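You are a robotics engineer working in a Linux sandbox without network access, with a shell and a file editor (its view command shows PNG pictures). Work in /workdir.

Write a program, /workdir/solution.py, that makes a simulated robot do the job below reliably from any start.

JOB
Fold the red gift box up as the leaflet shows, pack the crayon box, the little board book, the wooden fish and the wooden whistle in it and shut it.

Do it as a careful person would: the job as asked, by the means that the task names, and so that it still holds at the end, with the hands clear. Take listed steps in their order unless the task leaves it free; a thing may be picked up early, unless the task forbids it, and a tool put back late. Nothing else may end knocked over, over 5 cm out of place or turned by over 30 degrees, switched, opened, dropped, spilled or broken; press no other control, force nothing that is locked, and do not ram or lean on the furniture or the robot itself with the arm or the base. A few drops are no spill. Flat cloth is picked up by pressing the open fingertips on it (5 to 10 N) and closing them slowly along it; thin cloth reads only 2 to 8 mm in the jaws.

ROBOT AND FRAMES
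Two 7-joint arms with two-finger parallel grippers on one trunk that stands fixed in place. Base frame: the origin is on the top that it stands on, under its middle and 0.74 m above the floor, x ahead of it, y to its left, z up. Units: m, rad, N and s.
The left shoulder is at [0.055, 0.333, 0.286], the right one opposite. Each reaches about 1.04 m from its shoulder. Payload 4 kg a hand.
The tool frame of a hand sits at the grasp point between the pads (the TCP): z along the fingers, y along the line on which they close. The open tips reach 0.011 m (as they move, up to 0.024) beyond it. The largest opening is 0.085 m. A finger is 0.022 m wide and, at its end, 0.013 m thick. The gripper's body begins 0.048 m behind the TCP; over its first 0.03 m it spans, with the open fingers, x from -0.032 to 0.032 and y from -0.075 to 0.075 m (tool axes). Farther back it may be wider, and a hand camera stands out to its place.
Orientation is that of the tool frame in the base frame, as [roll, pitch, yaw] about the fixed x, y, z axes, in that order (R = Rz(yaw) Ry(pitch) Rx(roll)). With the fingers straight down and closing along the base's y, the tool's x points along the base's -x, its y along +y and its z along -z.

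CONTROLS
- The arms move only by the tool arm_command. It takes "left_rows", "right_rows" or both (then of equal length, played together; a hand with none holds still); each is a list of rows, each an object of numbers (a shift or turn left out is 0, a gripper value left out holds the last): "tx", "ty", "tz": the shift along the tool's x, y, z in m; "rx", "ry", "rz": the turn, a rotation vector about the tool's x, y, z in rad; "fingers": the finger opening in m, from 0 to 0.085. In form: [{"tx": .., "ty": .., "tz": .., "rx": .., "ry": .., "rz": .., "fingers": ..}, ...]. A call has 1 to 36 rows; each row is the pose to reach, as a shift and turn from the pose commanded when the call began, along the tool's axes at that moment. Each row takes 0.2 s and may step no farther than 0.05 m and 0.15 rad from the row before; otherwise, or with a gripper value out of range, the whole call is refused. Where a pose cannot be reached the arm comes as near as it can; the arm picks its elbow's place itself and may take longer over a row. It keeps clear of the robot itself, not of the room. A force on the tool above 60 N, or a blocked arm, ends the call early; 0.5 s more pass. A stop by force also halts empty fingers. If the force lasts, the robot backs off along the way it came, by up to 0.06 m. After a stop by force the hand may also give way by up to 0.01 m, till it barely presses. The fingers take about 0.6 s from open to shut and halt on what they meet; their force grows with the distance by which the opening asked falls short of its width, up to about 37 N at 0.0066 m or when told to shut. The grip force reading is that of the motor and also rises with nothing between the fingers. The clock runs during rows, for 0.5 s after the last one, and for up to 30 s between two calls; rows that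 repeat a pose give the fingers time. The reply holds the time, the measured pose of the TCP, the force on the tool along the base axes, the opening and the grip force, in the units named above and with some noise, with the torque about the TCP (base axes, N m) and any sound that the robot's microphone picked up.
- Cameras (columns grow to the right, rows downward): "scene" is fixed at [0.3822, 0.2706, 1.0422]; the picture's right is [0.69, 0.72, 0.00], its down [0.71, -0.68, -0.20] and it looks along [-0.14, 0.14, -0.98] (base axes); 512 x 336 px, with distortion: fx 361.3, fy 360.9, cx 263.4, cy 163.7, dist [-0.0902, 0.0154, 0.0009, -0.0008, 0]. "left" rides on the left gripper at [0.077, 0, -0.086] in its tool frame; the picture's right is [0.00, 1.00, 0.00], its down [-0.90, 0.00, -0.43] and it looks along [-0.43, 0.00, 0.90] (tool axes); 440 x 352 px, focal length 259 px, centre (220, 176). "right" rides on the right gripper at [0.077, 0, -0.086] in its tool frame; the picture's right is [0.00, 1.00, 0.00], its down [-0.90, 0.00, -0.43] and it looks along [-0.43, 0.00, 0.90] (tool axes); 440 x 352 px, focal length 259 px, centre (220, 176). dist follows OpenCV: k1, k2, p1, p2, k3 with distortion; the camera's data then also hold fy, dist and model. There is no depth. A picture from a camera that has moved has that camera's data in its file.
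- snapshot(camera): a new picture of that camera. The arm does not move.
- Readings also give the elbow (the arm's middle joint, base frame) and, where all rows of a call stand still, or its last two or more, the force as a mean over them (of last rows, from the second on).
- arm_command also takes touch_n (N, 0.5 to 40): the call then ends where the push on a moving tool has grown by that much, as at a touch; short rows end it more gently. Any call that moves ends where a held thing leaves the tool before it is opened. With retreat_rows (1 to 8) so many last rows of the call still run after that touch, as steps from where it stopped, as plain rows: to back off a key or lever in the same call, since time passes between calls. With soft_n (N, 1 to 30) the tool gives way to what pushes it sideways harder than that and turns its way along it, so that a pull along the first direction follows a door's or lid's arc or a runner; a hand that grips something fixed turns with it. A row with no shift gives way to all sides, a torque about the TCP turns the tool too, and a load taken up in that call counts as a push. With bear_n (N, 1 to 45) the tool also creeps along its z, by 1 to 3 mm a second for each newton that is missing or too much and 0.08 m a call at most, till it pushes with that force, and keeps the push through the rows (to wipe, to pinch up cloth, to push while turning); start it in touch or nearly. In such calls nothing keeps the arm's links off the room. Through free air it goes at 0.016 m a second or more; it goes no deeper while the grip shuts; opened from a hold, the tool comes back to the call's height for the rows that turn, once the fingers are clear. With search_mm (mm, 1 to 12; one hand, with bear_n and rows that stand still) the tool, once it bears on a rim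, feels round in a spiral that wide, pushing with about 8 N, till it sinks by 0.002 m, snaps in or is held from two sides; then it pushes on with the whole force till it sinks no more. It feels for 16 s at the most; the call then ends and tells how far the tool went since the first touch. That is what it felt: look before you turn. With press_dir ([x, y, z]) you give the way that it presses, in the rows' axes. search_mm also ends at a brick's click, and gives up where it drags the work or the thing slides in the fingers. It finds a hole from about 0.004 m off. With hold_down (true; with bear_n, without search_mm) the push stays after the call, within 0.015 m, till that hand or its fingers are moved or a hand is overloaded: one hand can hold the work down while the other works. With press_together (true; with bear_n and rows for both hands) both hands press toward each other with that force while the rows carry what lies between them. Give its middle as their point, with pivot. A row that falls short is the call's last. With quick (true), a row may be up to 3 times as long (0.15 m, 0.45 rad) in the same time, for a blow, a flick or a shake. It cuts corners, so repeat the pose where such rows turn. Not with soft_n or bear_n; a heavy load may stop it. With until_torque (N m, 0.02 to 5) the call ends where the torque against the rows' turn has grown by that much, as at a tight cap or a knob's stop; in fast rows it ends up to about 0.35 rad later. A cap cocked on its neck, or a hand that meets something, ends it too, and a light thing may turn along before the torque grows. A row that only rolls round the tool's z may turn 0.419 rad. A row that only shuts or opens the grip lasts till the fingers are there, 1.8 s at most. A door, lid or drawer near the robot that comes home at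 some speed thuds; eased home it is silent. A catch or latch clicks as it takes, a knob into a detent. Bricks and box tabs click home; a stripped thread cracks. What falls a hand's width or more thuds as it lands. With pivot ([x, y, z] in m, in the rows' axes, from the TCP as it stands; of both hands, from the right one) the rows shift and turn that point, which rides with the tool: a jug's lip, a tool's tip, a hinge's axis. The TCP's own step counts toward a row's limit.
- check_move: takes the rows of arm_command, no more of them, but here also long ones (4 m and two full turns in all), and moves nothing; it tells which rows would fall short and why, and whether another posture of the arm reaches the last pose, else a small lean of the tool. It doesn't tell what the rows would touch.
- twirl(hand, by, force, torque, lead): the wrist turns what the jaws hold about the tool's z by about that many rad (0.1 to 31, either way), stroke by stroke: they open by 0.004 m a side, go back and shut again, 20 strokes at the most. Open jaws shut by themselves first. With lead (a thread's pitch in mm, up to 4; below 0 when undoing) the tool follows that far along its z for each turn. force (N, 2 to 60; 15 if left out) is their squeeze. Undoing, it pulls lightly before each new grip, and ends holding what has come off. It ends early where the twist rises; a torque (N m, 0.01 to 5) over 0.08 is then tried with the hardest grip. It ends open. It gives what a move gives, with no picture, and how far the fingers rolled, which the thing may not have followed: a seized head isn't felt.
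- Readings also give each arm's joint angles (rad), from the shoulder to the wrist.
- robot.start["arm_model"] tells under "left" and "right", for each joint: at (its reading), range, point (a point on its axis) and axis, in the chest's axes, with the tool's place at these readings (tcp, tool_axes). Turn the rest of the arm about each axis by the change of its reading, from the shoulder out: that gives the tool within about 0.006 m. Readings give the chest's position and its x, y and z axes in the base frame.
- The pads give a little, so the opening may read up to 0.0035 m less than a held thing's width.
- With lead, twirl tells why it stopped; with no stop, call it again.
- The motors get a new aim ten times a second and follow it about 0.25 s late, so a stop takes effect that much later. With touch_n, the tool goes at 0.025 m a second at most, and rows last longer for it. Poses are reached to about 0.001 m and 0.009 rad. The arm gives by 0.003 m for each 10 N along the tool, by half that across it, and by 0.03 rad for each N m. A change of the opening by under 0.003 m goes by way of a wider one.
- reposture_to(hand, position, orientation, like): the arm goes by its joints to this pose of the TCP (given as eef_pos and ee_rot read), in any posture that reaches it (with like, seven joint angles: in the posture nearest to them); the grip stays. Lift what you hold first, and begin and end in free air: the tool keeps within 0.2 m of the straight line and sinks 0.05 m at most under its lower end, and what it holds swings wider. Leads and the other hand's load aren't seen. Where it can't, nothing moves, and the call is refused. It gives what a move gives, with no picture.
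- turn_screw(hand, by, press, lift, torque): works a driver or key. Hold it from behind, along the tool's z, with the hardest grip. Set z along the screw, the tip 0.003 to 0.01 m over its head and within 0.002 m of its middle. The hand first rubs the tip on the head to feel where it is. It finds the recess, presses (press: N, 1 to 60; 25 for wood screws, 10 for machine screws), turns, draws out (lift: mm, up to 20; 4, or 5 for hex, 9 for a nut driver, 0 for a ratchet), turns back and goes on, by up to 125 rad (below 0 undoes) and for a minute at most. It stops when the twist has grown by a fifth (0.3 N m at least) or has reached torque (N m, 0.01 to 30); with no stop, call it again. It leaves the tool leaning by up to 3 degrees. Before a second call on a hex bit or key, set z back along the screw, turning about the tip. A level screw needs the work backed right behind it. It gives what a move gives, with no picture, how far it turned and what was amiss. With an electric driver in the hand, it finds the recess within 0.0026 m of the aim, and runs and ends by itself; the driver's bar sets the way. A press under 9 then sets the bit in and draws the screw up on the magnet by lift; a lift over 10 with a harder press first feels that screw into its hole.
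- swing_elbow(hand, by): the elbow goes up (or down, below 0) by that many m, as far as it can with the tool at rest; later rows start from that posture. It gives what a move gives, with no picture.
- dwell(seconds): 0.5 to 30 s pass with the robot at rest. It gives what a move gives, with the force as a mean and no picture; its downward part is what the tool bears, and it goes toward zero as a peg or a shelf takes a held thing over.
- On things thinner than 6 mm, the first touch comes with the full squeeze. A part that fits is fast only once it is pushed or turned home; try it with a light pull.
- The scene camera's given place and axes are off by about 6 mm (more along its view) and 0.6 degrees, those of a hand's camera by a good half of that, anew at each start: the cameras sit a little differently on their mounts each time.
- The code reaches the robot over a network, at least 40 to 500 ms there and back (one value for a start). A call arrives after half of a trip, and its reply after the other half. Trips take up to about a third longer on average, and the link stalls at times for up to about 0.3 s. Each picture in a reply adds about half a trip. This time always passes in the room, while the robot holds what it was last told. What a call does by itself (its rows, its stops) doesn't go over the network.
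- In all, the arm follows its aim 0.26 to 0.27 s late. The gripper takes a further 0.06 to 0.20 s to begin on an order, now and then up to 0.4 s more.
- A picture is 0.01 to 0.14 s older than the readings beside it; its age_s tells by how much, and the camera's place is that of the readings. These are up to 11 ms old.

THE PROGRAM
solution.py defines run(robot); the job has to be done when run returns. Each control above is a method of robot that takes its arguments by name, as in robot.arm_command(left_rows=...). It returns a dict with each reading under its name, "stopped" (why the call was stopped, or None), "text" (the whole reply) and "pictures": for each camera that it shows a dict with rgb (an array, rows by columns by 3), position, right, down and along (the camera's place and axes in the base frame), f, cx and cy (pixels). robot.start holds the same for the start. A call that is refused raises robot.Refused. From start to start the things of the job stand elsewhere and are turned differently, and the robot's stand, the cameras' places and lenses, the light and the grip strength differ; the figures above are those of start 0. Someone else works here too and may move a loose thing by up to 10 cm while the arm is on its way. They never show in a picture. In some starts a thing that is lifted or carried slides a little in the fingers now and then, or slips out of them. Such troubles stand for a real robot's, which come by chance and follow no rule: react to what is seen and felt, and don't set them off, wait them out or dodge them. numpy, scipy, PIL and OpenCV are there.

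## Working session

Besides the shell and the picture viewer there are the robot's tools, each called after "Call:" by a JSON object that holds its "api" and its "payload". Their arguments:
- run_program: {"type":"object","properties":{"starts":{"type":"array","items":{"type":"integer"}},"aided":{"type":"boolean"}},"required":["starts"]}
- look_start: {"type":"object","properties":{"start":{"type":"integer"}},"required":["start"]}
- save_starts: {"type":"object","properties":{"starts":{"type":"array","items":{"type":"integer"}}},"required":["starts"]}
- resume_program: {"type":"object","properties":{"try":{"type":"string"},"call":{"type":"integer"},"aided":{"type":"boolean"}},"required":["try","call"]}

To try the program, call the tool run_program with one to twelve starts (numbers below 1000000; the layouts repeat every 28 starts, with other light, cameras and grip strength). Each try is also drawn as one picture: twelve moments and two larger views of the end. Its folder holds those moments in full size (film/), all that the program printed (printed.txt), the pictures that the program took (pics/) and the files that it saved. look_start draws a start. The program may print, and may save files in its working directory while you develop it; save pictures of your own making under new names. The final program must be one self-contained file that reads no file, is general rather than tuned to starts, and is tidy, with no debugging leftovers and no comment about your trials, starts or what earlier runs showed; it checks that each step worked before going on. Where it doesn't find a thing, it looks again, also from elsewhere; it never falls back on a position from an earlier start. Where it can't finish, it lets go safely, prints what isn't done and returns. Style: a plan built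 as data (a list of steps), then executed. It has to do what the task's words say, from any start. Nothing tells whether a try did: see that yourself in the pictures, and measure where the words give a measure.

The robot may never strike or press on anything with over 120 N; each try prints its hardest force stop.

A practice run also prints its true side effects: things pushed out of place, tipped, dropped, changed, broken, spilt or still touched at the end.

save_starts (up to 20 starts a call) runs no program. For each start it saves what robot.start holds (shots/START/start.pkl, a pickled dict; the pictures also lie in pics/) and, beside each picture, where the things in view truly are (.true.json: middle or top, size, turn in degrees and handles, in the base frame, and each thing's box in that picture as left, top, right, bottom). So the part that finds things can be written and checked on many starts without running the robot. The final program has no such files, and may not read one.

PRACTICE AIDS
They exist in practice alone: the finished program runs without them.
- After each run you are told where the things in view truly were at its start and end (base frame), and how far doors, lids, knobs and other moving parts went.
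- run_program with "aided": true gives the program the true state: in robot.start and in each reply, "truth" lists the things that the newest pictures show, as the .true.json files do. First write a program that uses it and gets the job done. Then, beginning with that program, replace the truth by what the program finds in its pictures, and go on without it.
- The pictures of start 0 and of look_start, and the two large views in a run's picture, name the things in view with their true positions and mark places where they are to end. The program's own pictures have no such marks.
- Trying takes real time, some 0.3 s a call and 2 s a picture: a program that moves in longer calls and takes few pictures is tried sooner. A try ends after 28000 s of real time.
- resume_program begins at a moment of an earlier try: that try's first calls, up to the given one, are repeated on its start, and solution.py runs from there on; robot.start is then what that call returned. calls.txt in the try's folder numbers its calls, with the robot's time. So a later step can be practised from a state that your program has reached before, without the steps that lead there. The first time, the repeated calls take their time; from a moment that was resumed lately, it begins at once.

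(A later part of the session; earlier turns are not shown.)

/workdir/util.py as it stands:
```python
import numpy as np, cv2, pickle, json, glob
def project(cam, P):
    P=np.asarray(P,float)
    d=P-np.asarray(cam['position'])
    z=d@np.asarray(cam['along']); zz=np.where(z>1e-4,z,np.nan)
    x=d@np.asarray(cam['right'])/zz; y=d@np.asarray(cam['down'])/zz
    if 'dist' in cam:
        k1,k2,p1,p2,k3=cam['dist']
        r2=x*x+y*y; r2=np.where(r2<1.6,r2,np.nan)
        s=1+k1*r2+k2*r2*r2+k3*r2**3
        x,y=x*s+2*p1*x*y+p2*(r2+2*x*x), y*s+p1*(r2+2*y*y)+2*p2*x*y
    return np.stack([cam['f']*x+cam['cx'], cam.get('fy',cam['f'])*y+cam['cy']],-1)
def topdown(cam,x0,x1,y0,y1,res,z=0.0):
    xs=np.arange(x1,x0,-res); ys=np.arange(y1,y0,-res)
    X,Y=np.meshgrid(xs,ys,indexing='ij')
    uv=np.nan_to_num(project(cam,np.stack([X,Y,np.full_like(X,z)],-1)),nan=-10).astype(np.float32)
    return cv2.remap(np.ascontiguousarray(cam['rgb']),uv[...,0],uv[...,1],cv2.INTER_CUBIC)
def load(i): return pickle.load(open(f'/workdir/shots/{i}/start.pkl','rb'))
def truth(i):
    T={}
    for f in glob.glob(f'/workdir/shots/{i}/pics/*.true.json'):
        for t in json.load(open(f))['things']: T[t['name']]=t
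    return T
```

Call:
{"api": "resume_program", "payload": {"try": "030_start24", "call": 146, "aided": true}}

```text
start 24: the program ran to its end; ended at 497 s after 40 calls; force stops 0; side effects: none; picture: runs/031_start24/film.png
truly, at the start (base frame, m): red gift box middle [0.237, -0.106, 0.002], turned 101.0 degrees; crayon box middle [0.267, 0.136, 0.009], turned -35.0 degrees; red gift box inside top [0.234, -0.107, 0.003], turned 101.0 degrees; little board book middle [0.087, 0.101, 0.009], turned -121.0 degrees; wooden fish middle [0.274, 0.302, 0.009], turned 110.0 degrees; wooden whistle middle [-0.005, 0.179, 0.009], turned -171.0 degrees; red gift box front wall middle [0.324, -0.089, 0.002], turned to 0.0 degrees (shut 90.0, open 0.0); red gift box left front ear middle [0.347, -0.207, 0.002], turned to -0.0 degrees (shut 90.0, open 0.0); red gift box right front ear middle [0.299, 0.03, 0.002], turned to -0.0 degrees (shut 90.0, open 0.0); red gift box left outer wall middle [0.263, -0.231, 0.002], turned to -0.0 degrees (shut 90.0, open 0.0); red gift box left wall top middle [0.269, -0.264, 0.002], turned to 0.0 degrees (shut 90.0, open 0.0); red gift box right outer wall middle [0.212, 0.02, 0.002], turned to -0.0 degrees (shut 90.0, open 0.0); red gift box left inner wall middle [0.276, -0.295, 0.002], turned to 0.0 degrees (shut 90.0, open 0.0); red gift box right wall top middle [0.206, 0.052, 0.002], turned to -0.0 degrees (shut 90.0, open 0.0); red gift box back wall middle [0.151, -0.123, 0.002], turned to -0.0 degrees (shut 90.0, open 0.0); red gift box right inner wall middle [0.199, 0.083, 0.002], turned to 0.0 degrees (shut 90.0, open 0.0)
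truly, at the end (base frame, m): red gift box middle [0.312, -0.162, 0.002], turned 90.0 degrees; crayon box middle [0.267, 0.136, 0.009], turned -35.0 degrees; red gift box inside top [0.308, -0.162, 0.003], turned 90.0 degrees; little board book middle [0.087, 0.101, 0.009], turned -121.0 degrees; wooden fish middle [0.274, 0.302, 0.009], turned 110.0 degrees; wooden whistle middle [-0.005, 0.179, 0.009], turned -171.0 degrees; red gift box left lid wing middle [0.25, -0.27, 0.119], turned to 0.1 degrees (shut 90.0, open 0.0); red gift box left wall top middle [0.312, -0.257, 0.061], turned to 83.6 degrees (shut 90.0, open 0.0); red gift box tuck flap middle [0.254, -0.162, 0.201], turned to 0.7 degrees (shut 90.0, open 0.0); red gift box left outer wall middle [0.312, -0.26, 0.031], turned to 89.5 degrees (shut 90.0, open 0.0); red gift box left inner wall middle [0.312, -0.253, 0.032], turned to 95.7 degrees (shut 90.0, open 0.0); red gift box lid middle [0.251, -0.162, 0.118], turned to 6.3 degrees (shut 90.0, open 0.0); small candle middle [0.185, -0.805, 0.036], turned 90.0 degrees; red gift box front wall middle [0.371, -0.162, 0.031], turned to 90.1 degrees (shut 90.0, open 0.0); pillar middle [0.125, -0.815, 0.083], turned 90.0 degrees
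truly, parts that move: red gift box front wall turns from 90 (shut) to 0 (open) degrees: 0 at the start, 0 to 90.2 on the way, 90.1 at the end; red gift box left front ear turns from 90 (shut) to 0 (open) degrees: -0 at the start, -0 to 90 on the way, 89.5 at the end; red gift box right front ear turns from 90 (shut) to 0 (open) degrees: -0 at the start, -0 to 90 on the way, 90 at the end; red gift box left outer wall turns from 90 (shut) to 0 (open) degrees: -0 at the start, -0 to 90.4 on the way, 89.5 at the end; red gift box left wall top turns from 90 (shut) to 0 (open) degrees: 0 at the start, 0 to 83.7 on the way, 83.6 at the end; red gift box right outer wall turns from 90 (shut) to 0 (open) degrees: -0 at the start, -0 to 90.4 on the way, 48.1 at the end; red gift box left inner wall turns from 90 (shut) to 0 (open) degrees: 0 at the start, 0 to 111.2 on the way, 95.7 at the end; red gift box right wall top turns from 90 (shut) to 0 (open) degrees: -0 at the start, -0 to 87 on the way, 47.6 at the end
[3] seat F[0.9 1.  9.6] | lwt=76 rfe=89 liw=103 low=90 lfe=90 fw=90 lbe=90 rbe=90 | 0.311 -0.159 150.0 t0
SOUND heard: click, click
[4] seat F[ 1.8  1.  17.6] | lwt=81 rfe=89 liw=99 low=90 lfe=90 fw=90 lbe=90 rbe=90 | 0.311 -0.159 150.0 t1
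[5] seat F[ 2.3  2.5 24. ] | lwt=83 rfe=89 liw=96 low=90 lfe=90 fw=90 lbe=90 rbe=90 | 0.311 -0.159 151.0 t1
[6] free F[ 1.1  1.1 -1. ] | rfe=89 lwt=84 fw=90 liw=96 low=90 lfe=90 lbe=90 rbe=90 | 0.31 -0.159 150.0 t0
side [0.2061] right 3 1
[20] pinch F[0.9 0.2 6.4] | lfe=90 fw=90 liw=96 lwt=84 low=90 lbe=90 bw=84 l=6 rfe=89 | 0.312 -0.161 90.0 t0
[23] edge 0.1211 0.0002 F[-0.5  0.5 -0.1] | lfe=90 fw=90 liw=96 lwt=84 low=90 lbe=90 bw=84 rfe=89 | 0.312 -0.162 90.0 t0
[25] up F[-0.1 -0.4  1. ] | riw=11 rwt=71 fw=90 liw=96 lwt=84 low=90 row=90 rbe=90 l=6 | 0.312 -0.162 90.0 t0
[27] o=0.0171 g=31 F[-4.3 -0.3  2.3] | rwt=87 riw=78 row=89 rbe=89 fw=90 liw=96 lwt=84 low=90 bw=85 | 0.312 -0.16 90.0 t0
[28] slid 0.0302 F[ 7.3  7.7 51.8] | rwt=84 riw=82 row=90 rbe=90 fw=90 liw=96 lwt=84 low=90 bw=85 | 0.312 -0.16 90.0 t0
[30] free F[-0.1  0.6  0.7] | riw=46 fw=90 liw=96 lwt=84 low=90 rwt=47 row=50 rbe=88 l=6 | 0.312 -0.162 90.0 t0
[33] seat F[-0.2 -0.   7.5] | riw=58 rwt=62 fw=90 liw=96 row=47 lwt=84 low=90 rbe=92 l=6 | 0.312 -0.162 90.0 t0
[34] seat F[-0.5  1.5 14.3] | riw=59 rwt=61 fw=90 liw=96 row=48 lwt=84 rbe=92 low=90 l=6 | 0.312 -0.162 90.0 t0
[35] seat F[ 2.8  2.3 21.7] | riw=62 rwt=59 fw=90 liw=96 row=48 lwt=84 rbe=93 low=90 l=6 | 0.312 -0.162 90.0 t0
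[36] free F[-0.4  0.8  0.4] | riw=46 fw=90 liw=96 lwt=84 low=90 rwt=48 row=48 rbe=90 l=6 | 0.312 -0.162 90.0 t0
[40] rest | lwt=84 tf=1 low=90 liw=96 l=6 fw=90 | 0.312 -0.162 90.0 t0
```

```bash
cd /workdir && ls && cat core.py
```

```text
__pycache__
aid.py
card.py
core.py
dev.py
kin.py
mock.py
pics
runs
shots
solution.py
start0
strokes.py
util.py
v
import numpy as np
import cv2
from scipy.spatial.transform import Rotation

# ---------------------------------------------------------------- geometry
X, Y, Z = np.eye(3)
HANDS = ("left", "right")
OPEN = 0.085


def vec(*v):
    return np.array(v, float)


def unit(v):
    return v / np.linalg.norm(v, axis=-1, keepdims=True)


def turn(axis, degrees):
    return Rotation.from_rotvec(np.radians(degrees) * np.asarray(axis, float)).as_matrix()


def rotvec(R):
    return Rotation.from_matrix(R).as_rotvec()


def cos(degrees):
    return np.cos(np.radians(degrees))


def sin(degrees):
    return np.sin(np.radians(degrees))


def wrap(degrees):
    return (degrees + 180.0) % 360.0 - 180.0


def other(hand):
    return HANDS[1 - HANDS.index(hand)]


def tool(camera_side, lean=X, by=0.0):
    """Fingers down, the camera toward camera_side, the wrist then leaned toward lean by so many degrees."""
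    x = unit(np.asarray(camera_side, float))
    return turn(unit(np.cross(Z, lean)), by) @ np.stack([x, np.cross(-Z, x), -Z], 1)


def reach(opening):
    """How far the fingertips stand out beyond the TCP."""
    return -0.0328 + np.sqrt(0.057 ** 2 - (opening / 2 - 0.0058) ** 2)


def densify(way, step=0.045, angle=0.135):
    """Poses (position, axes, opening) along a way, at most one row's step apart."""
    out = []
    for (p, R, _), (q, Q, opening) in zip(way, way[1:]):
        d = rotvec(R.T @ Q)
        n = max(1, int(np.ceil(max(np.linalg.norm(q - p) / step, np.linalg.norm(d) / angle))))
        for t in np.arange(1, n + 1) / n:
            out.append((p + (q - p) * t, R @ Rotation.from_rotvec(d * t).as_matrix(), opening))
    return out


class Place:
    """A frame on the table: a thing's middle and its turn."""

    def __init__(self, x, y, yaw):
        self.x, self.y, self.yaw = float(x), float(y), float(wrap(yaw))
        self.p = vec(x, y, 0)
        self.R = np.array([[cos(yaw), -sin(yaw), 0], [sin(yaw), cos(yaw), 0], [0, 0, 1]])

    def point(self, local):
        return np.asarray(local) @ self.R.T + self.p

    def local(self, point):
        return (np.asarray(point) - self.p) @ self.R

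    def way(self, poses):
        return [(self.point(p), self.R @ R, opening) for p, R, opening in poses]

    def __repr__(self):
        return f"({self.x:.4f}, {self.y:.4f}, {self.yaw:.1f} deg)"


# ---------------------------------------------------------------- arm model
UPPER_ARM, FOREARM, WRIST = 0.421, 0.3144, 0.3095
HAND_BALLS = np.array([  # tool x, y, z and radius
    [0, 0, -0.005, 0.026], [0, 0.05, -0.02, 0.02], [0, -0.05, -0.02, 0.02],
    [0, 0.055, -0.055, 0.024], [0, -0.055, -0.055, 0.024], [0, 0.055, -0.085, 0.024], [0, -0.055, -0.085, 0.024],
    [0, 0, -0.075, 0.04], [0, 0, -0.12, 0.045], [0, 0, -0.17, 0.046], [0, 0, -0.22, 0.046], [0, 0, -0.27, 0.05],
    [0.077, 0, -0.1, 0.026], [0.06, 0.025, -0.165, 0.025], [0.06, -0.025, -0.165, 0.025], [-0.042, 0, -0.105, 0.026]])


class Arm:
    """Closed-form posture of one arm with its elbow up, to tell what it reaches and where its links are."""

    def __init__(self, start, hand):
        model = start["arm_model"][hand]
        chest = np.array(start["chest axes"]).T
        self.shoulder = chest @ model["point"][1] + start["chest position"]
        self.shoulder[:2] = (chest @ model["point"][0] + start["chest position"])[:2]
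        self.limit = np.array(model["range"])[:, 1]
        roll = -np.sign(model["axis"][0][2])
        self.sign = vec(-roll, 1, roll, 1, roll, 1, roll)

    def posture(self, P, R):
        """Joint angles, elbow and wrist for tool poses P (..., 3) and R (..., 3, 3)."""
        wrist = P - WRIST * R[..., 2]
        d = np.linalg.norm(wrist - self.shoulder, axis=-1, keepdims=True)
        along = (wrist - self.shoulder) / d
        side = unit(np.cross(Z, along))
        c = np.clip((UPPER_ARM ** 2 + d ** 2 - FOREARM ** 2) / (2 * UPPER_ARM * d), -1, 1)
        upper = c * along + np.sqrt(1 - c ** 2) * np.cross(along, side)
        elbow = self.shoulder + UPPER_ARM * upper
        fore = unit(wrist - elbow)
        ahead = np.cross(side, Z)
        M = np.stack([np.cross(side, fore), side, fore], -2) @ (R * vec(-1, -1, 1))
        bend = (d[..., 0] ** 2 - UPPER_ARM ** 2 - FOREARM ** 2) / (2 * UPPER_ARM * FOREARM)
        q = np.stack([np.arctan2(ahead[..., 1], ahead[..., 0]), np.arctan2((upper * ahead).sum(-1), upper[..., 2]),
                      0 * bend, np.arccos(np.clip(bend, -1, 1)), np.arctan2(M[..., 1, 2], M[..., 0, 2]),
                      np.arccos(np.clip(M[..., 2, 2], -1, 1)), np.arctan2(M[..., 2, 1], -M[..., 2, 0])], -1)
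        return q * self.sign, elbow, wrist

    def slack(self, P, R):
        """The least room (rad) to a joint limit or a singular posture along a way (last axis of P but one)."""
        q = self.posture(P, R)[0]
        room = np.minimum((self.limit - np.abs(q)).min(-1), np.minimum(q[..., 3] - 0.3, q[..., 5] - 0.1)).min(-1)
        jump = np.abs(np.diff(q, axis=-2, prepend=q[..., :1, :])).max((-1, -2))
        return np.where(jump > 3.2, -1.0, room)

    def balls(self, P, R):
        """Centres (..., n, 3) and radii of balls that cover the moving part of the arm."""
        _, elbow, wrist = self.posture(P, R)
        links = [elbow + (wrist - elbow) * t for t in np.linspace(0, 1, 6)]
        links += [self.shoulder + (elbow - self.shoulder) * t for t in (0.25, 0.45, 0.65, 0.85)]
        hand = P[..., None, :] + HAND_BALLS[:, :3] @ np.swapaxes(R, -1, -2)
        return np.concatenate([hand, np.stack(links, -2)], -2), np.r_[HAND_BALLS[:, 3], np.full(len(links), 0.056)]


def gap(a, b):
    """The least distance between two sets of balls."""
    (ca, ra), (cb, rb) = a, b
    return (np.linalg.norm(ca[..., :, None, :] - cb[..., None, :, :], axis=-1) - ra[:, None] - rb).min((-1, -2))


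def arrays(way):
    return np.array([w[0] for w in way]), np.array([w[1] for w in way])


class Failed(Exception):
    """A step could not be done."""


# ---------------------------------------------------------------- moving
TRAVEL_Z = 0.29


class Body:
    """The robot's two hands, moved along ways of poses in the base frame."""

    def __init__(self, robot):
        self.robot, self.last = robot, robot.start
        self.arm = {h: Arm(robot.start, h) for h in HANDS}
        self.aim = {h: self.pose(h) for h in HANDS}
        self.asked = {h: min(max(self.opening(h), 0.0), OPEN) for h in HANDS}
        self.sounds = []

    def call(self, name, **arguments):
        reply = getattr(self.robot, name)(**arguments)
        if "left_eef_pos" in reply:
            self.last = reply
        self.sounds += [line for line in reply["text"].split("\n") if "sound" in line or "click" in line]
        return reply

    def pose(self, hand):
        return np.array(self.last[hand + "_eef_pos"]), Rotation.from_euler("xyz", self.last[hand + "_ee_rot"]).as_matrix()

    def force(self, hand):
        return np.array(self.last.get(hand + "_mean force", self.last[hand + "_contact_force"]))

    def opening(self, hand):
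        return self.last[hand + "_opening"]

    def here(self, hand):
        return (*self.aim[hand], self.asked[hand])

    def wait(self, seconds):
        self.call("dwell", seconds=float(seconds))

    def picture(self, camera):
        return self.call("snapshot", camera=camera)["pictures"][camera]

    def rows(self, hand, poses):
        p, R = self.aim[hand]
        names = ("tx", "ty", "tz", "rx", "ry", "rz", "fingers")
        return [dict(zip(names, map(float, [*(R.T @ (q - p)), *rotvec(R.T @ Q), o]))) for q, Q, o in poses]

    def play(self, poses, **options):
        """One call with a row for each pose of each hand given. Returns why it stopped, or None."""
        stopped = self.call("arm_command", **{h + "_rows": self.rows(h, w) for h, w in poses.items()}, **options)["stopped"]
        for hand, way in poses.items():
            loaded = np.linalg.norm(self.force(hand)) > 2.5
            self.aim[hand] = way[-1][:2] if loaded and not stopped and not options else self.pose(hand)
            self.asked[hand] = way[-1][2]
        return stopped

    def move(self, hand, way, step=0.045, **options):
        """Follow a way. Going on after a stop that only says that the fingers left the card."""
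        todo = densify([self.here(hand)] + list(way), step)
        for _ in range(40):
            if not todo:
                return None
            todo = densify([self.here(hand), todo[0]]) + todo[1:]
            part, todo = todo[:36], todo[36:]
            stopped = self.play({hand: part}, **options)
            if stopped and "left the tool" not in stopped:
                return stopped
            if stopped:
                row = int(stopped.split("row ")[1].split()[0].strip(":,")) if "row " in stopped else len(part)
                todo = part[max(row - 2, 0):] + todo
        return "it kept stopping"

    def grip(self, hand, opening):
        self.play({hand: [(*self.aim[hand], opening)]})

    def crossing(self, hand, start, end):
        """A way through free air between two poses that keeps the wrist inside its range."""
        (p, R, _), (q, Q, opening) = start, end
        arm = self.arm[hand]

        def split(point, axes):
            lean = np.cross(-Z, axes[:, 2])
            lean *= np.arccos(np.clip(-axes[2, 2], -1, 1)) / max(np.linalg.norm(lean), 1e-9)
            x = Rotation.from_rotvec(-lean).apply(axes[:, 0].copy())
            w = point - WRIST * axes[:, 2] - arm.shoulder
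            return np.r_[lean, np.degrees(np.arctan2(x[1], x[0])), np.hypot(*w[:2]), np.degrees(np.arctan2(w[1], w[0])), point[2]]

        best = None
        a, b = split(p, R), split(q, Q)
        for winding in (0, -360, 360):
            change = b - a
            change[3] = wrap(change[3]) + winding
            way = []
            for t in np.linspace(0, 1, 4 + int(abs(change[3]) / 25)):
                *lean, yaw, radius, bearing, height = a + change * t
                axes = Rotation.from_rotvec(lean).as_matrix() @ tool(vec(cos(yaw), sin(yaw), 0))
                point = arm.shoulder + radius * vec(cos(bearing), sin(bearing), 0) + WRIST * axes[:, 2]
                way.append((vec(point[0], point[1], height), axes, opening))
            room = min(float(arm.slack(*arrays(way))), -0.2) - 1e-4 * abs(change[3])
            if best is None or room > best[0]:
                best = room, way
        return best[1][1:]

    def travel(self, hand, pose, height=TRAVEL_Z):
        """Up, across and down to a pose."""
        p, R, opening = self.here(hand)
        top = (vec(p[0], p[1], max(p[2], height)), R, opening)
        over = (vec(pose[0][0], pose[0][1], max(pose[0][2], height)), pose[1], pose[2])
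        stopped = self.move(hand, [top] + self.crossing(hand, top, over) + [pose])
        if not stopped and self.off(hand, pose) > 0.003:
            stopped = self.move(hand, [pose])
        if stopped or self.off(hand, pose) > 0.004:
            raise Failed(f"the {hand} hand did not get to its place ({stopped}, {self.off(hand, pose):.3f})")

    def off(self, hand, pose):
        p, R = self.pose(hand)
        return max(np.linalg.norm(p - pose[0]), 0.1 * np.linalg.norm(rotvec(R.T @ pose[1])))

    def rest_pose(self, hand):
        side = np.sign(self.arm[hand].shoulder[1])
        return vec(0.33, side * 0.5, 0.32), tool(X), OPEN

    def rest(self, hand):
        self.travel(hand, self.rest_pose(hand))

    def press(self, hand, pose, newtons):
        """Set the fingertips down at a pose and keep them pressed there."""
        p, R, opening = pose
        self.move(hand, [(p + 0.004 * Z, R, opening)])
        self.move(hand, [(p - 0.002 * Z, R, opening)] * 2, step=0.004)
        self.play({hand: [self.here(hand)] * 4}, bear_n=newtons, hold_down=True, press_dir=[float(v) for v in R.T @ -Z])
        if self.force(hand)[2] < 0.5 * newtons:
            raise Failed("the holding hand found nothing to press on")
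```

```bash
cd /workdir && cat strokes.py && cat aid.py && cat mock.py
```

```text
from core import *
TIP=0.0239
def corner(point,R,toward):
    """TCP pose with the shut tips' edge that faces `toward` at point"""
    s=np.sign(R[:,0]@toward)
    return point-R@vec(s*0.011,0,TIP),R,0.0
def pad(point,R,opening):
    return point-R@vec(0,0,reach(opening)),R,opening
def pinch(u,side,opening,lean=0.0):
    R=tool(side*X,np.sign(u)*X,lean)
    return vec(u,-0.059,0.024)-R@vec(0,0,TIP),R,opening
def up(pose,dz): return (pose[0]+dz*Z,*pose[1:])
def best(b,P,options,hands=HANDS):
    L=[(float(b.arm[h].slack(*arrays(densify([w[0]]+w)))),i,h) for i,w in enumerate(P.way(o) for o in options) for h in hands]
    return max(L)
BLOCK=np.array([[x,y,0] for x in (-.011,.011) for y in (-.00625,.00625)])
def against(point,push,R,wide=0.00625):
    """shut fingertips, their middle level with point, touching the plane through point that faces -push"""
    stand=((BLOCK*vec(1,wide/0.00625,1))@R.T@push).max()
    return point-push*stand-R@vec(0,0,TIP),R,0.0
def swing(hinge,out,fold,r,a):
    """a point on the back of a panel turned by a from `out` toward `fold`, and the way it is pushed"""
    n=fold*cos(a)-out*sin(a)
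    return hinge+r*(out*cos(a)+fold*sin(a))-0.0015*n,n
def bearing(s,az): return vec(s*cos(az),sin(az),0)
def back_ear(s,a):
    p,n=swing(vec(s*.095,.059,0.03),s*X,-Y,np.interp(a,[0,60],[0.049,0.04]),a)
    c,lam,d=(np.interp(a,[-25,0,30,60,90,120,155],t) for t in ([-25,-30,-40,-60,-80,-90,-90],[40,35,30,24,19,19,22],[-25,-35,-55,-80,-90,-90,-90]))
    return against(p,n,tool(bearing(s,c),bearing(s,d),lam))
def front_ear(s,a,side=1):
    p,n=swing(vec(s*.095,-.059,0.042),s*X,Y,0.036,a)
    return against(p,n,tool(-Y),0.014)
def wing(s,a):
    p,n=swing(vec(s*.087,.057,0.095),s*X,-Y,0.034,a)
    c,lam,d=(np.interp(a,[-20,0,30,60,90,120,150],t) for t in ([0,0,-20,-40,-65,-80,-90],[15,15,15,17,21,25,30],[10,0,-10,-40,-60,-80,-95]))
    return against(p,n,tool(bearing(s,c),bearing(s,d),lam))
def shift(pose,d): return (pose[0]+d,*pose[1:])
def spun(way):
    return [(p,R*vec(-1,-1,1),o) for p,R,o in way]
def world(Q,way):
    p,R=arrays(way); c,s=cos(Q[:,2]),sin(Q[:,2]); T=np.zeros((len(Q),3,3)); T[:,0,0]=T[:,1,1]=c; T[:,0,1]=-s; T[:,1,0]=s; T[:,2,2]=1
    return p@np.swapaxes(T,1,2)+np.c_[Q[:,:2],0*c][:,None],T[:,None]@R
def rate(arms,Q,holds,strokes):
    """best score per box pose, and the choice (holder, hold, variants)"""
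    def alone(h,way):
        P,R=world(Q,way); c,r=arms[h].balls(P,R); o=arms[other(h)].shoulder
        post=np.minimum((np.linalg.norm(c[...,:2],axis=-1)-r-0.05).min((1,2)),(np.linalg.norm(c[...,:2]-o[:2],axis=-1)-r-0.07).min((1,2)))
        return np.minimum(arms[h].slack(P,R),post*8),(c,r)
    S=[];C=[]
    for H in HANDS:
        W=[[alone(other(H),w) for w in ways] for ways in strokes]
        for i,hold in enumerate(holds):
            sc,hb=alone(H,[hold]); pick=[]
            for ways in W:
                t=[]
                for s,(c,r) in ways:
                    ok=(np.minimum(s,sc)>0); g=np.full(len(Q),-1.0)
                    if ok.any(): g[ok]=gap((c[ok],r),(hb[0][ok],hb[1])).min(-1)*8+0.1
                    t.append(np.minimum(s,g))
                sc=np.minimum(sc,np.max(t,0)); pick.append(np.argmax(t,0))
            S.append(sc); C.append((H,i,np.array(pick).T))
    k=np.argmax(S,0)
    return np.max(S,0),lambda n:(C[k[n]][0],C[k[n]][1],C[k[n]][2][n])
def show(arms,holds,strokes,xs=(0.32,0.27,0.22),ys=np.arange(0.2,-0.21,-0.1),yaws=np.arange(-180,180,15)):
    Q=np.array([(x,y,a) for x in xs for y in ys for a in yaws]); S,_=rate(arms,Q,holds,strokes); S=S.reshape(len(xs),len(ys),-1)
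    for i,x in enumerate(xs): print(x,'|'.join(''.join('.' if v<0.08 else str(min(9,int(v*20))) for v in row) for row in S[i]))
def wall_holds(s): return [pinch(-s*0.06,c,0.03,l) for c in (1,-1) for l in (0,10)]
def ears(s):
    return wall_holds(s),[[[back_ear(s,a) for a in np.linspace(-25,155,13)]],[[front_ear(s,a) for a in np.linspace(-35,155,13)]]]
def relocate(b,P,Q):
    n=2+int(abs(Q[2]-P.yaw)/15); T=np.linspace([P.x,P.y,P.yaw],Q,n); path=[Place(*q) for q in T]
    opts=[(float(b.arm[h].slack(*arrays([q.way([pinch(u,s,0)])[0] for q in path]))),h,u,s) for h in HANDS for u in (-.035,.035) for s in (1,-1)]
    sl,h,u,s=max(opts)
    if sl<0.1:
        M=T[n//2]; P=relocate(b,P,M); return relocate(b,P,(Q[0],Q[1],Q[2]-M[2]+P.yaw))
    b.travel(h,P.way([pinch(u,s,0.035)])[0]); b.grip(h,0.0)
    b.move(h,[up(q.way([pinch(u,s,0)])[0],0.0003) for q in path],step=0.02)
    b.grip(h,0.03); b.move(h,[up(b.here(h),0.08)]); b.rest(h)
    return path[-1]
def choose(b,P,stage,tag):
    S,c=rate(b.arm,np.array([[P.x,P.y,P.yaw]]),*stage); H,i,pick=c(0); print(tag,'score %.2f'%S[0],H,i,pick)
    return H,other(H),P.way([stage[0][i]])[0],[P.way(w[k]) for w,k in zip(stage[1],pick)]
def side_at(s,c,out,z,lean=0): return corner(vec(s*(0.0982+out),0,z),tool(c*s*X,s*X,lean),-s*X)
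def side_lift(s,c,r=0.124,z0=0.0003):
    return [side_at(s,c,q*cos(k),z0*cos(k)+q*sin(k),np.interp(k,[0,40,70],[0,8,30])) for k,q in ((k,r-np.interp(k,[0,20,70],[0.003,0.004,0.004])) for k in range(0,71,10))]
def side_over(s,c,a,r=0.042):
    """a: the inner wall's direction, 90 = straight up"""
    p,n=swing(vec(s*0.095,0,0.06),s*X,Z,r,a)
    return against(p,n,tool(c*s*X,s*X,np.interp(a,[90,150],[22,0])))
def side_up(s,c):
    return [side_at(s,c,0.102*cos(k),0.102*sin(k),30) for k in (70,80)]+[side_over(s,c,a) for a in range(95,201,15)]
def side(s):
    return wall_holds(s),[[side_lift(s,c)+side_up(s,c) for c in (1,-1)]]
def jaws(s,inner,outer,z,v=-0.015):
    o=outer-inner
    return vec(s*(inner+outer)/2,v,z+reach(o)),tool(-Y),o
def roll(s):
    return [jaws(s,*w) for w in ((.058,.058,.068),(.058,.075,.068),(.058,.092,.068),(.058,.108,.068),(.058,.108,.055),(.058,.1005,.046),(.06,.1005,.034),(.069,.1005,.03),(.078,.1,.03),(.085,.1,.03),(.092,.0975,.03))]
def seat(s,z): return vec(s*0.094,-0.012,z+TIP),tool(-Y),0.0
def side_up(s,c):
    return [side_at(s,c,0.102*cos(k),0.102*sin(k),30) for k in (70,80)]+[side_over(s,c,a) for a in range(95,171,15)]
def side(s):
    return wall_holds(s),[[side_lift(s,c)+side_up(s,c)+roll(s) for c in (1,-1)]]
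from core import *
np.set_printoptions(precision=4,suppress=True,linewidth=200)
class Aided(Body):
    def __init__(s,robot):
        super().__init__(robot); s.T={}; s.note(robot.start); s.n=0
    def note(s,r):
        for t in (r.get('truth') or []): s.T[t['name'].replace('red gift box ','')]=t
        if r.get('truth'): s.seen=r['truth']
    def call(s,name,**k):
        r=super().call(name,**k); s.note(r); s.n+=1
        if r.get('stopped') and 'touch_n' not in k and 'left the tool' not in r['stopped']: print('STOP',r['stopped'][:90])
        if 'short' in r['text']: print('SHORT',[l[:200] for l in r['text'].split('\n') if 'short' in l])
        while s.sounds: print('SOUND',s.sounds.pop(0)[:100])
        return r
    def place(s):
        b=s.T['red gift box']; c=vec(*b['centre'][:2],0)
        yaw=b['yaw']
        w=s.T.get('front wall') or s.T['back wall']; sg=1 if 'front wall' in s.T else -1
        P=Place(c[0],c[1],yaw)
        if sg*P.local(w['pivot'])[1]>0: P=Place(c[0],c[1],yaw+180)
        return P
    def now(s):
        return ' '.join(''.join(w[0] for w in t['name'].split()[3:])+'=%d'%round(t['now']) for t in s.seen if 'now' in t and round(t['now']))
    def bw(s):
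        for t in s.seen:
            if t['name'].endswith('back wall'): return t['now']
        for t in s.seen:
            if t['name'].endswith('box lid'): return round(float(np.degrees(np.arccos((np.linalg.norm(np.array(t['pivot'][:2])-s.T['red gift box']['centre'][:2])-0.059)/0.059))))
    def say(s,tag,h=None,P=None):
        b=s.T['red gift box']
        f='' if h is None else ' F'+str(((P.R.T if P else np.eye(3))@s.force(h)).round(1))
        print(f"[{s.n}] {tag}{f} | {s.now()} | {b['centre'][0]} {b['centre'][1]} {b['yaw']} t{b['tilt']}")
"""kinematic stand-in: python mock.py START  -> runs solution.run, checks row limits and joint slack"""
import sys, numpy as np, runpy, copy
from scipy.spatial.transform import Rotation as Rot
from util import load, truth
import core
class Refused(Exception): pass
class Mock:
    Refused=Refused
    def __init__(s,i):
        s.start=load(abs(i))
        if i<0:
            for h,y in (('left',.5),('right',-.5)): s.start[h+'_eef_pos']=[.33,y,.32]; s.start[h+'_ee_rot']=[np.pi,0,0]
        i=abs(i); s.start['truth']=list(truth(i).values()); s.s={k:v for k,v in s.start.items() if k!='pictures'}; s.s['text']=''; s.s['stopped']=None
        s.arm={h:core.Arm(s.start,h) for h in core.HANDS}; s.n=0
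    def rep(s): s.n+=1; return dict(s.s,pictures={})
    def arm_command(s,**k):
        for h in core.HANDS:
            rows=k.get(h+'_rows')
            if not rows: continue
            assert 1<=len(rows)<=36
            p=np.array(s.s[h+'_eef_pos']); R=Rot.from_euler('xyz',s.s[h+'_ee_rot']).as_matrix(); lp,lR=p,R; W=[(p,R)]
            for r in rows:
                q=p+R@[r.get(n,0) for n in('tx','ty','tz')]; Q=R@Rot.from_rotvec([r.get(n,0) for n in('rx','ry','rz')]).as_matrix()
                assert np.linalg.norm(q-lp)<=0.05 and np.linalg.norm(core.rotvec(lR.T@Q))<=0.15,'step'
                if 'fingers' in r: assert 0<=r['fingers']<=0.085; s.s[h+'_opening']=r['fingers']
                lp,lR=q,Q; W.append((q,Q))
            A=core.arrays(W); sl=float(s.arm[h].slack(*A)); o=core.other(h)
            g=core.gap(s.arm[h].balls(*A),s.arm[o].balls(np.array(s.s[o+'_eef_pos']),Rot.from_euler('xyz',s.s[o+'_ee_rot']).as_matrix())).min()
            if sl<0.08 or g<0.012: print(f'   !! call {s.n+1} {h} slack {sl:.2f} gap {g:.3f} q',np.round(s.arm[h].posture(*A)[0][-1],2))
            s.s[h+'_eef_pos']=list(lp); s.s[h+'_ee_rot']=list(Rot.from_matrix(lR).as_euler('xyz'))
            s.s[h+'_contact_force']=[0,0,k.get('bear_n',0)]
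        return s.rep()
    def dwell(s,seconds): assert .5<=seconds<=30; return s.rep()
    def snapshot(s,camera): return dict(s.rep(),pictures={camera:s.start['pictures'][camera]})
if __name__=='__main__':
    import io,contextlib
    m=Mock(int(sys.argv[1])); f=io.StringIO()
    try:
        with contextlib.redirect_stdout(f): runpy.run_path(sys.argv[2] if len(sys.argv)>2 else 'solution.py')['run'](m)
    finally:
        print('\n'.join(l for l in f.getvalue().split('\n') if not l.startswith('[')))
    print('calls',m.n)
```

```bash
cd /workdir && cat solution.py && cat card.py
```

```text
import sys; sys.path.insert(0,'/workdir')
from aid import *
from strokes import *
def press(b,L,P,s):
    b.move(L,P.way([seat(s,0.09)])); b.move(L,P.way([seat(s,0.066)]))
    for z in (0.059,0.055,0.051):
        b.move(L,P.way([seat(s,z)]),step=0.003); b.say('seat',L,P)
    b.move(L,P.way([seat(s,0.09)])); b.say('free',L,P)
def run(robot):
    b=Aided(robot); P=Place(0.3098,-0.1588,150); s=-1; L='right'; H='left'
    b.asked[H]=0.0
    press(b,L,P,s)
    b.rest(L); b.grip(H,0.03); b.rest(H)
    P=relocate(b,P,(0.31,-0.16,90)); s=1
    S,c=rate(b.arm,np.array([[P.x,P.y,P.yaw]]),*side(s)); H,i,pick=c(0); L=other(H); c=(1,-1)[pick[0]]; print('side',S,H,i,c)
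    b.travel(H,P.way([wall_holds(s)[i]])[0]); b.grip(H,0.0); b.move(H,[up(b.here(H),-0.002)]); b.say('pinch',H,P)
    b.travel(L,P.way([side_at(s,c,0.134,0.015)])[0])
    st=b.move(L,P.way([side_at(s,c,0.134,-0.008)]),step=0.004,touch_n=3); z0=b.pose(L)[0][2]-TIP+0.0003
    b.move(L,P.way([side_at(s,c,0.114,z0)]),step=0.002,touch_n=2); r=abs(P.local(b.pose(L)[0])[0])-0.0982-0.011; b.say('edge %.4f %.4f'%(r,z0),L,P)
    b.move(L,P.way(side_lift(s,c,r,z0)+side_up(s,c)),step=0.02); b.picture(L); b.say('up',L,P)
    b.move(L,P.way(roll(s)),step=0.01); b.wait(0.5); b.say('o=%.4f g=%.0f'%(b.opening(L),b.last[L+'_finger_force']),L,P)
    b.move(L,P.way([jaws(s,.092,.0975,.004)]),step=0.003); b.say('slid %.4f'%(b.pose(L)[0][2]-TIP),L,P)
    b.move(L,P.way([jaws(s,.08,.11,.02)])); b.move(L,[up(b.here(L),0.07)]); b.say('free',L,P)
    press(b,L,P,s)
    b.rest(L); b.grip(H,0.03); b.rest(H); b.picture('scene'); b.say('rest')
from core import *
def _card():
    """name: (parent, a point on the crease, the way the panel runs from it, outline), flat, in mm"""
    def across(u0,v0,v1): return [(-u0,v0),(u0,v0),(u0,v1),(-u0,v1)]
    C={'base':(None,(0,0),Y,across(98.2,-59,59)),
       'front':('base',(0,-59),-Y,across(95,-119,-59)),
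       'back':('base',(0,59),Y,across(95,59,118)),
       'lid':('back',(0,118),Y,across(87,118,232)),
       'tuck':('lid',(0,232),Y,[(-82,232),(82,232),(82,263),(76,279),(60,285),(-60,285),(-76,279),(-82,263)])}
    for s in (1,-1):
        m=lambda pts,t=1:[(s*a,t*b) for a,b in pts]
        ear=[(95,62),(149,62),(149,101),(125,116),(95,116)]
        C['front ear',s]=('front',(s*95,0),s*X,m(ear,-1)); C['back ear',s]=('back',(s*95,0),s*X,m(ear))
        C['wing',s]=('lid',(s*87,0),s*X,m([(87,120),(112,131),(129,150),(137,170),(137,210),(87,228)]))
        C['outer',s]=('base',(s*98.2,0),s*X,m([(98.2,-60.5),(157.2,-60.5),(157.2,60.5),(98.2,60.5)]))
        C['top',s]=(('outer',s),(s*157.2,0),s*X,m([(157.2,-56),(164.2,-56),(164.2,56),(157.2,56)]))
        C['inner',s]=(('top',s),(s*164.2,0),s*X,m([(164.2,-56),(222,-53),(222,53),(164.2,56)]))
    return {k:(p,vec(*h,1.5)/1000,d,np.array(o,float)/1000) for k,(p,h,d,o) in C.items()}
CARD=_card()
def folded(angles):
    out={}
    for k,(parent,h,d,o) in CARD.items():
        if parent is None: out[k]=(np.eye(3),np.zeros(3)); continue
        R,t=out[parent]; Q=turn(np.cross(d,Z),angles.get(k,0))
        out[k]=(R@Q,R@(h-Q@h)+t)
    return out
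def cloud(o):
    r=reach(o); pts=[]
    def slab(h0,h1,x0,x1,ya0,ya1,yb0,yb1,n=4):
        for t in np.linspace(0,1,max(2,int((h1-h0)/n)+1)):
            lo,hi=ya0+(ya1-ya0)*t,yb0+(yb1-yb0)*t
            for x in np.linspace(x0,x1,max(2,int((x1-x0)/n)+1)):
                for y in np.linspace(lo,hi,max(2,int((hi-lo)/n)+1)):
                    pts.append((x,y,r*1000-(h0+(h1-h0)*t))); pts.append((x,-y,r*1000-(h0+(h1-h0)*t)))
    w=o*500; hc=r*1000+37
    slab(0,7,-11,11,w,w,w+6.25,w+6.25,2); n=len(pts)
    slab(7,42,-13,13,w,w,w+13,min(w+31,75))
    slab(42,max(hc,43),-19.5,19.5,w,w*.6,min(w+31,75),75)
    slab(hc,hc+11,-19.5,19.5,w*.6,w*.3,75,75)
    slab(hc+11,hc+70,-32,32,0,0,75,70,6)
    slab(hc+45,hc+90,-56,-30,0,0,20,20,6); slab(hc+48,hc+150,30,95,0,0,45,45,8)
    slab(hc+70,hc+260,-45,45,0,0,45,45,10)
    return np.array(pts)/1000,n
_c={}
def dists(pose,angles):
    p,R,o=pose
    if o not in _c: _c[o]=cloud(o)
    pts,n=_c[o]; W=pts@R.T+p; out={'table':W[:,2].min()*1000}
    for k,(Q,t) in folded(angles).items():
        L=(W-t)@Q; poly=CARD[k][3]; e=np.roll(poly,-1,0)-poly; nr=unit(np.stack([e[:,1],-e[:,0]],1))
        nr*=np.sign(((poly-poly.mean(0))*nr).sum(1))[:,None]
        d2=(L[:,:2]@nr.T-(poly*nr).sum(1)).max(1); dz=np.abs(L[:,2]-0.0015)-0.0015
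        d=np.where((d2>0)&(dz>0),np.hypot(d2,dz),np.maximum(d2,dz))
        out[k]=d.min()*1000
        if d[n:].min()<d[:n].min()-0.0003 and d.min()<0.003: out[k]=(d.min()*1000,'body')
    return out
def report(tag,pose,angles,lim=8):
    D=dists(pose,angles); f=lambda v:v[0] if isinstance(v,tuple) else v
    print(tag,' '.join(f"{k if isinstance(k,str) else k[0]+'+-'[k[1]<0]}:{f(v):.0f}{'b'*isinstance(v,tuple)}" for k,v in D.items() if f(v)<lim))
def between(a,b):
    from scipy.spatial import cKDTree
    W=[]
    for p,R,o in (a,b):
        if o not in _c: _c[o]=cloud(o)
        W.append(_c[o][0]@R.T+p)
    return cKDTree(W[0]).query(W[1])[0].min()*1000
```

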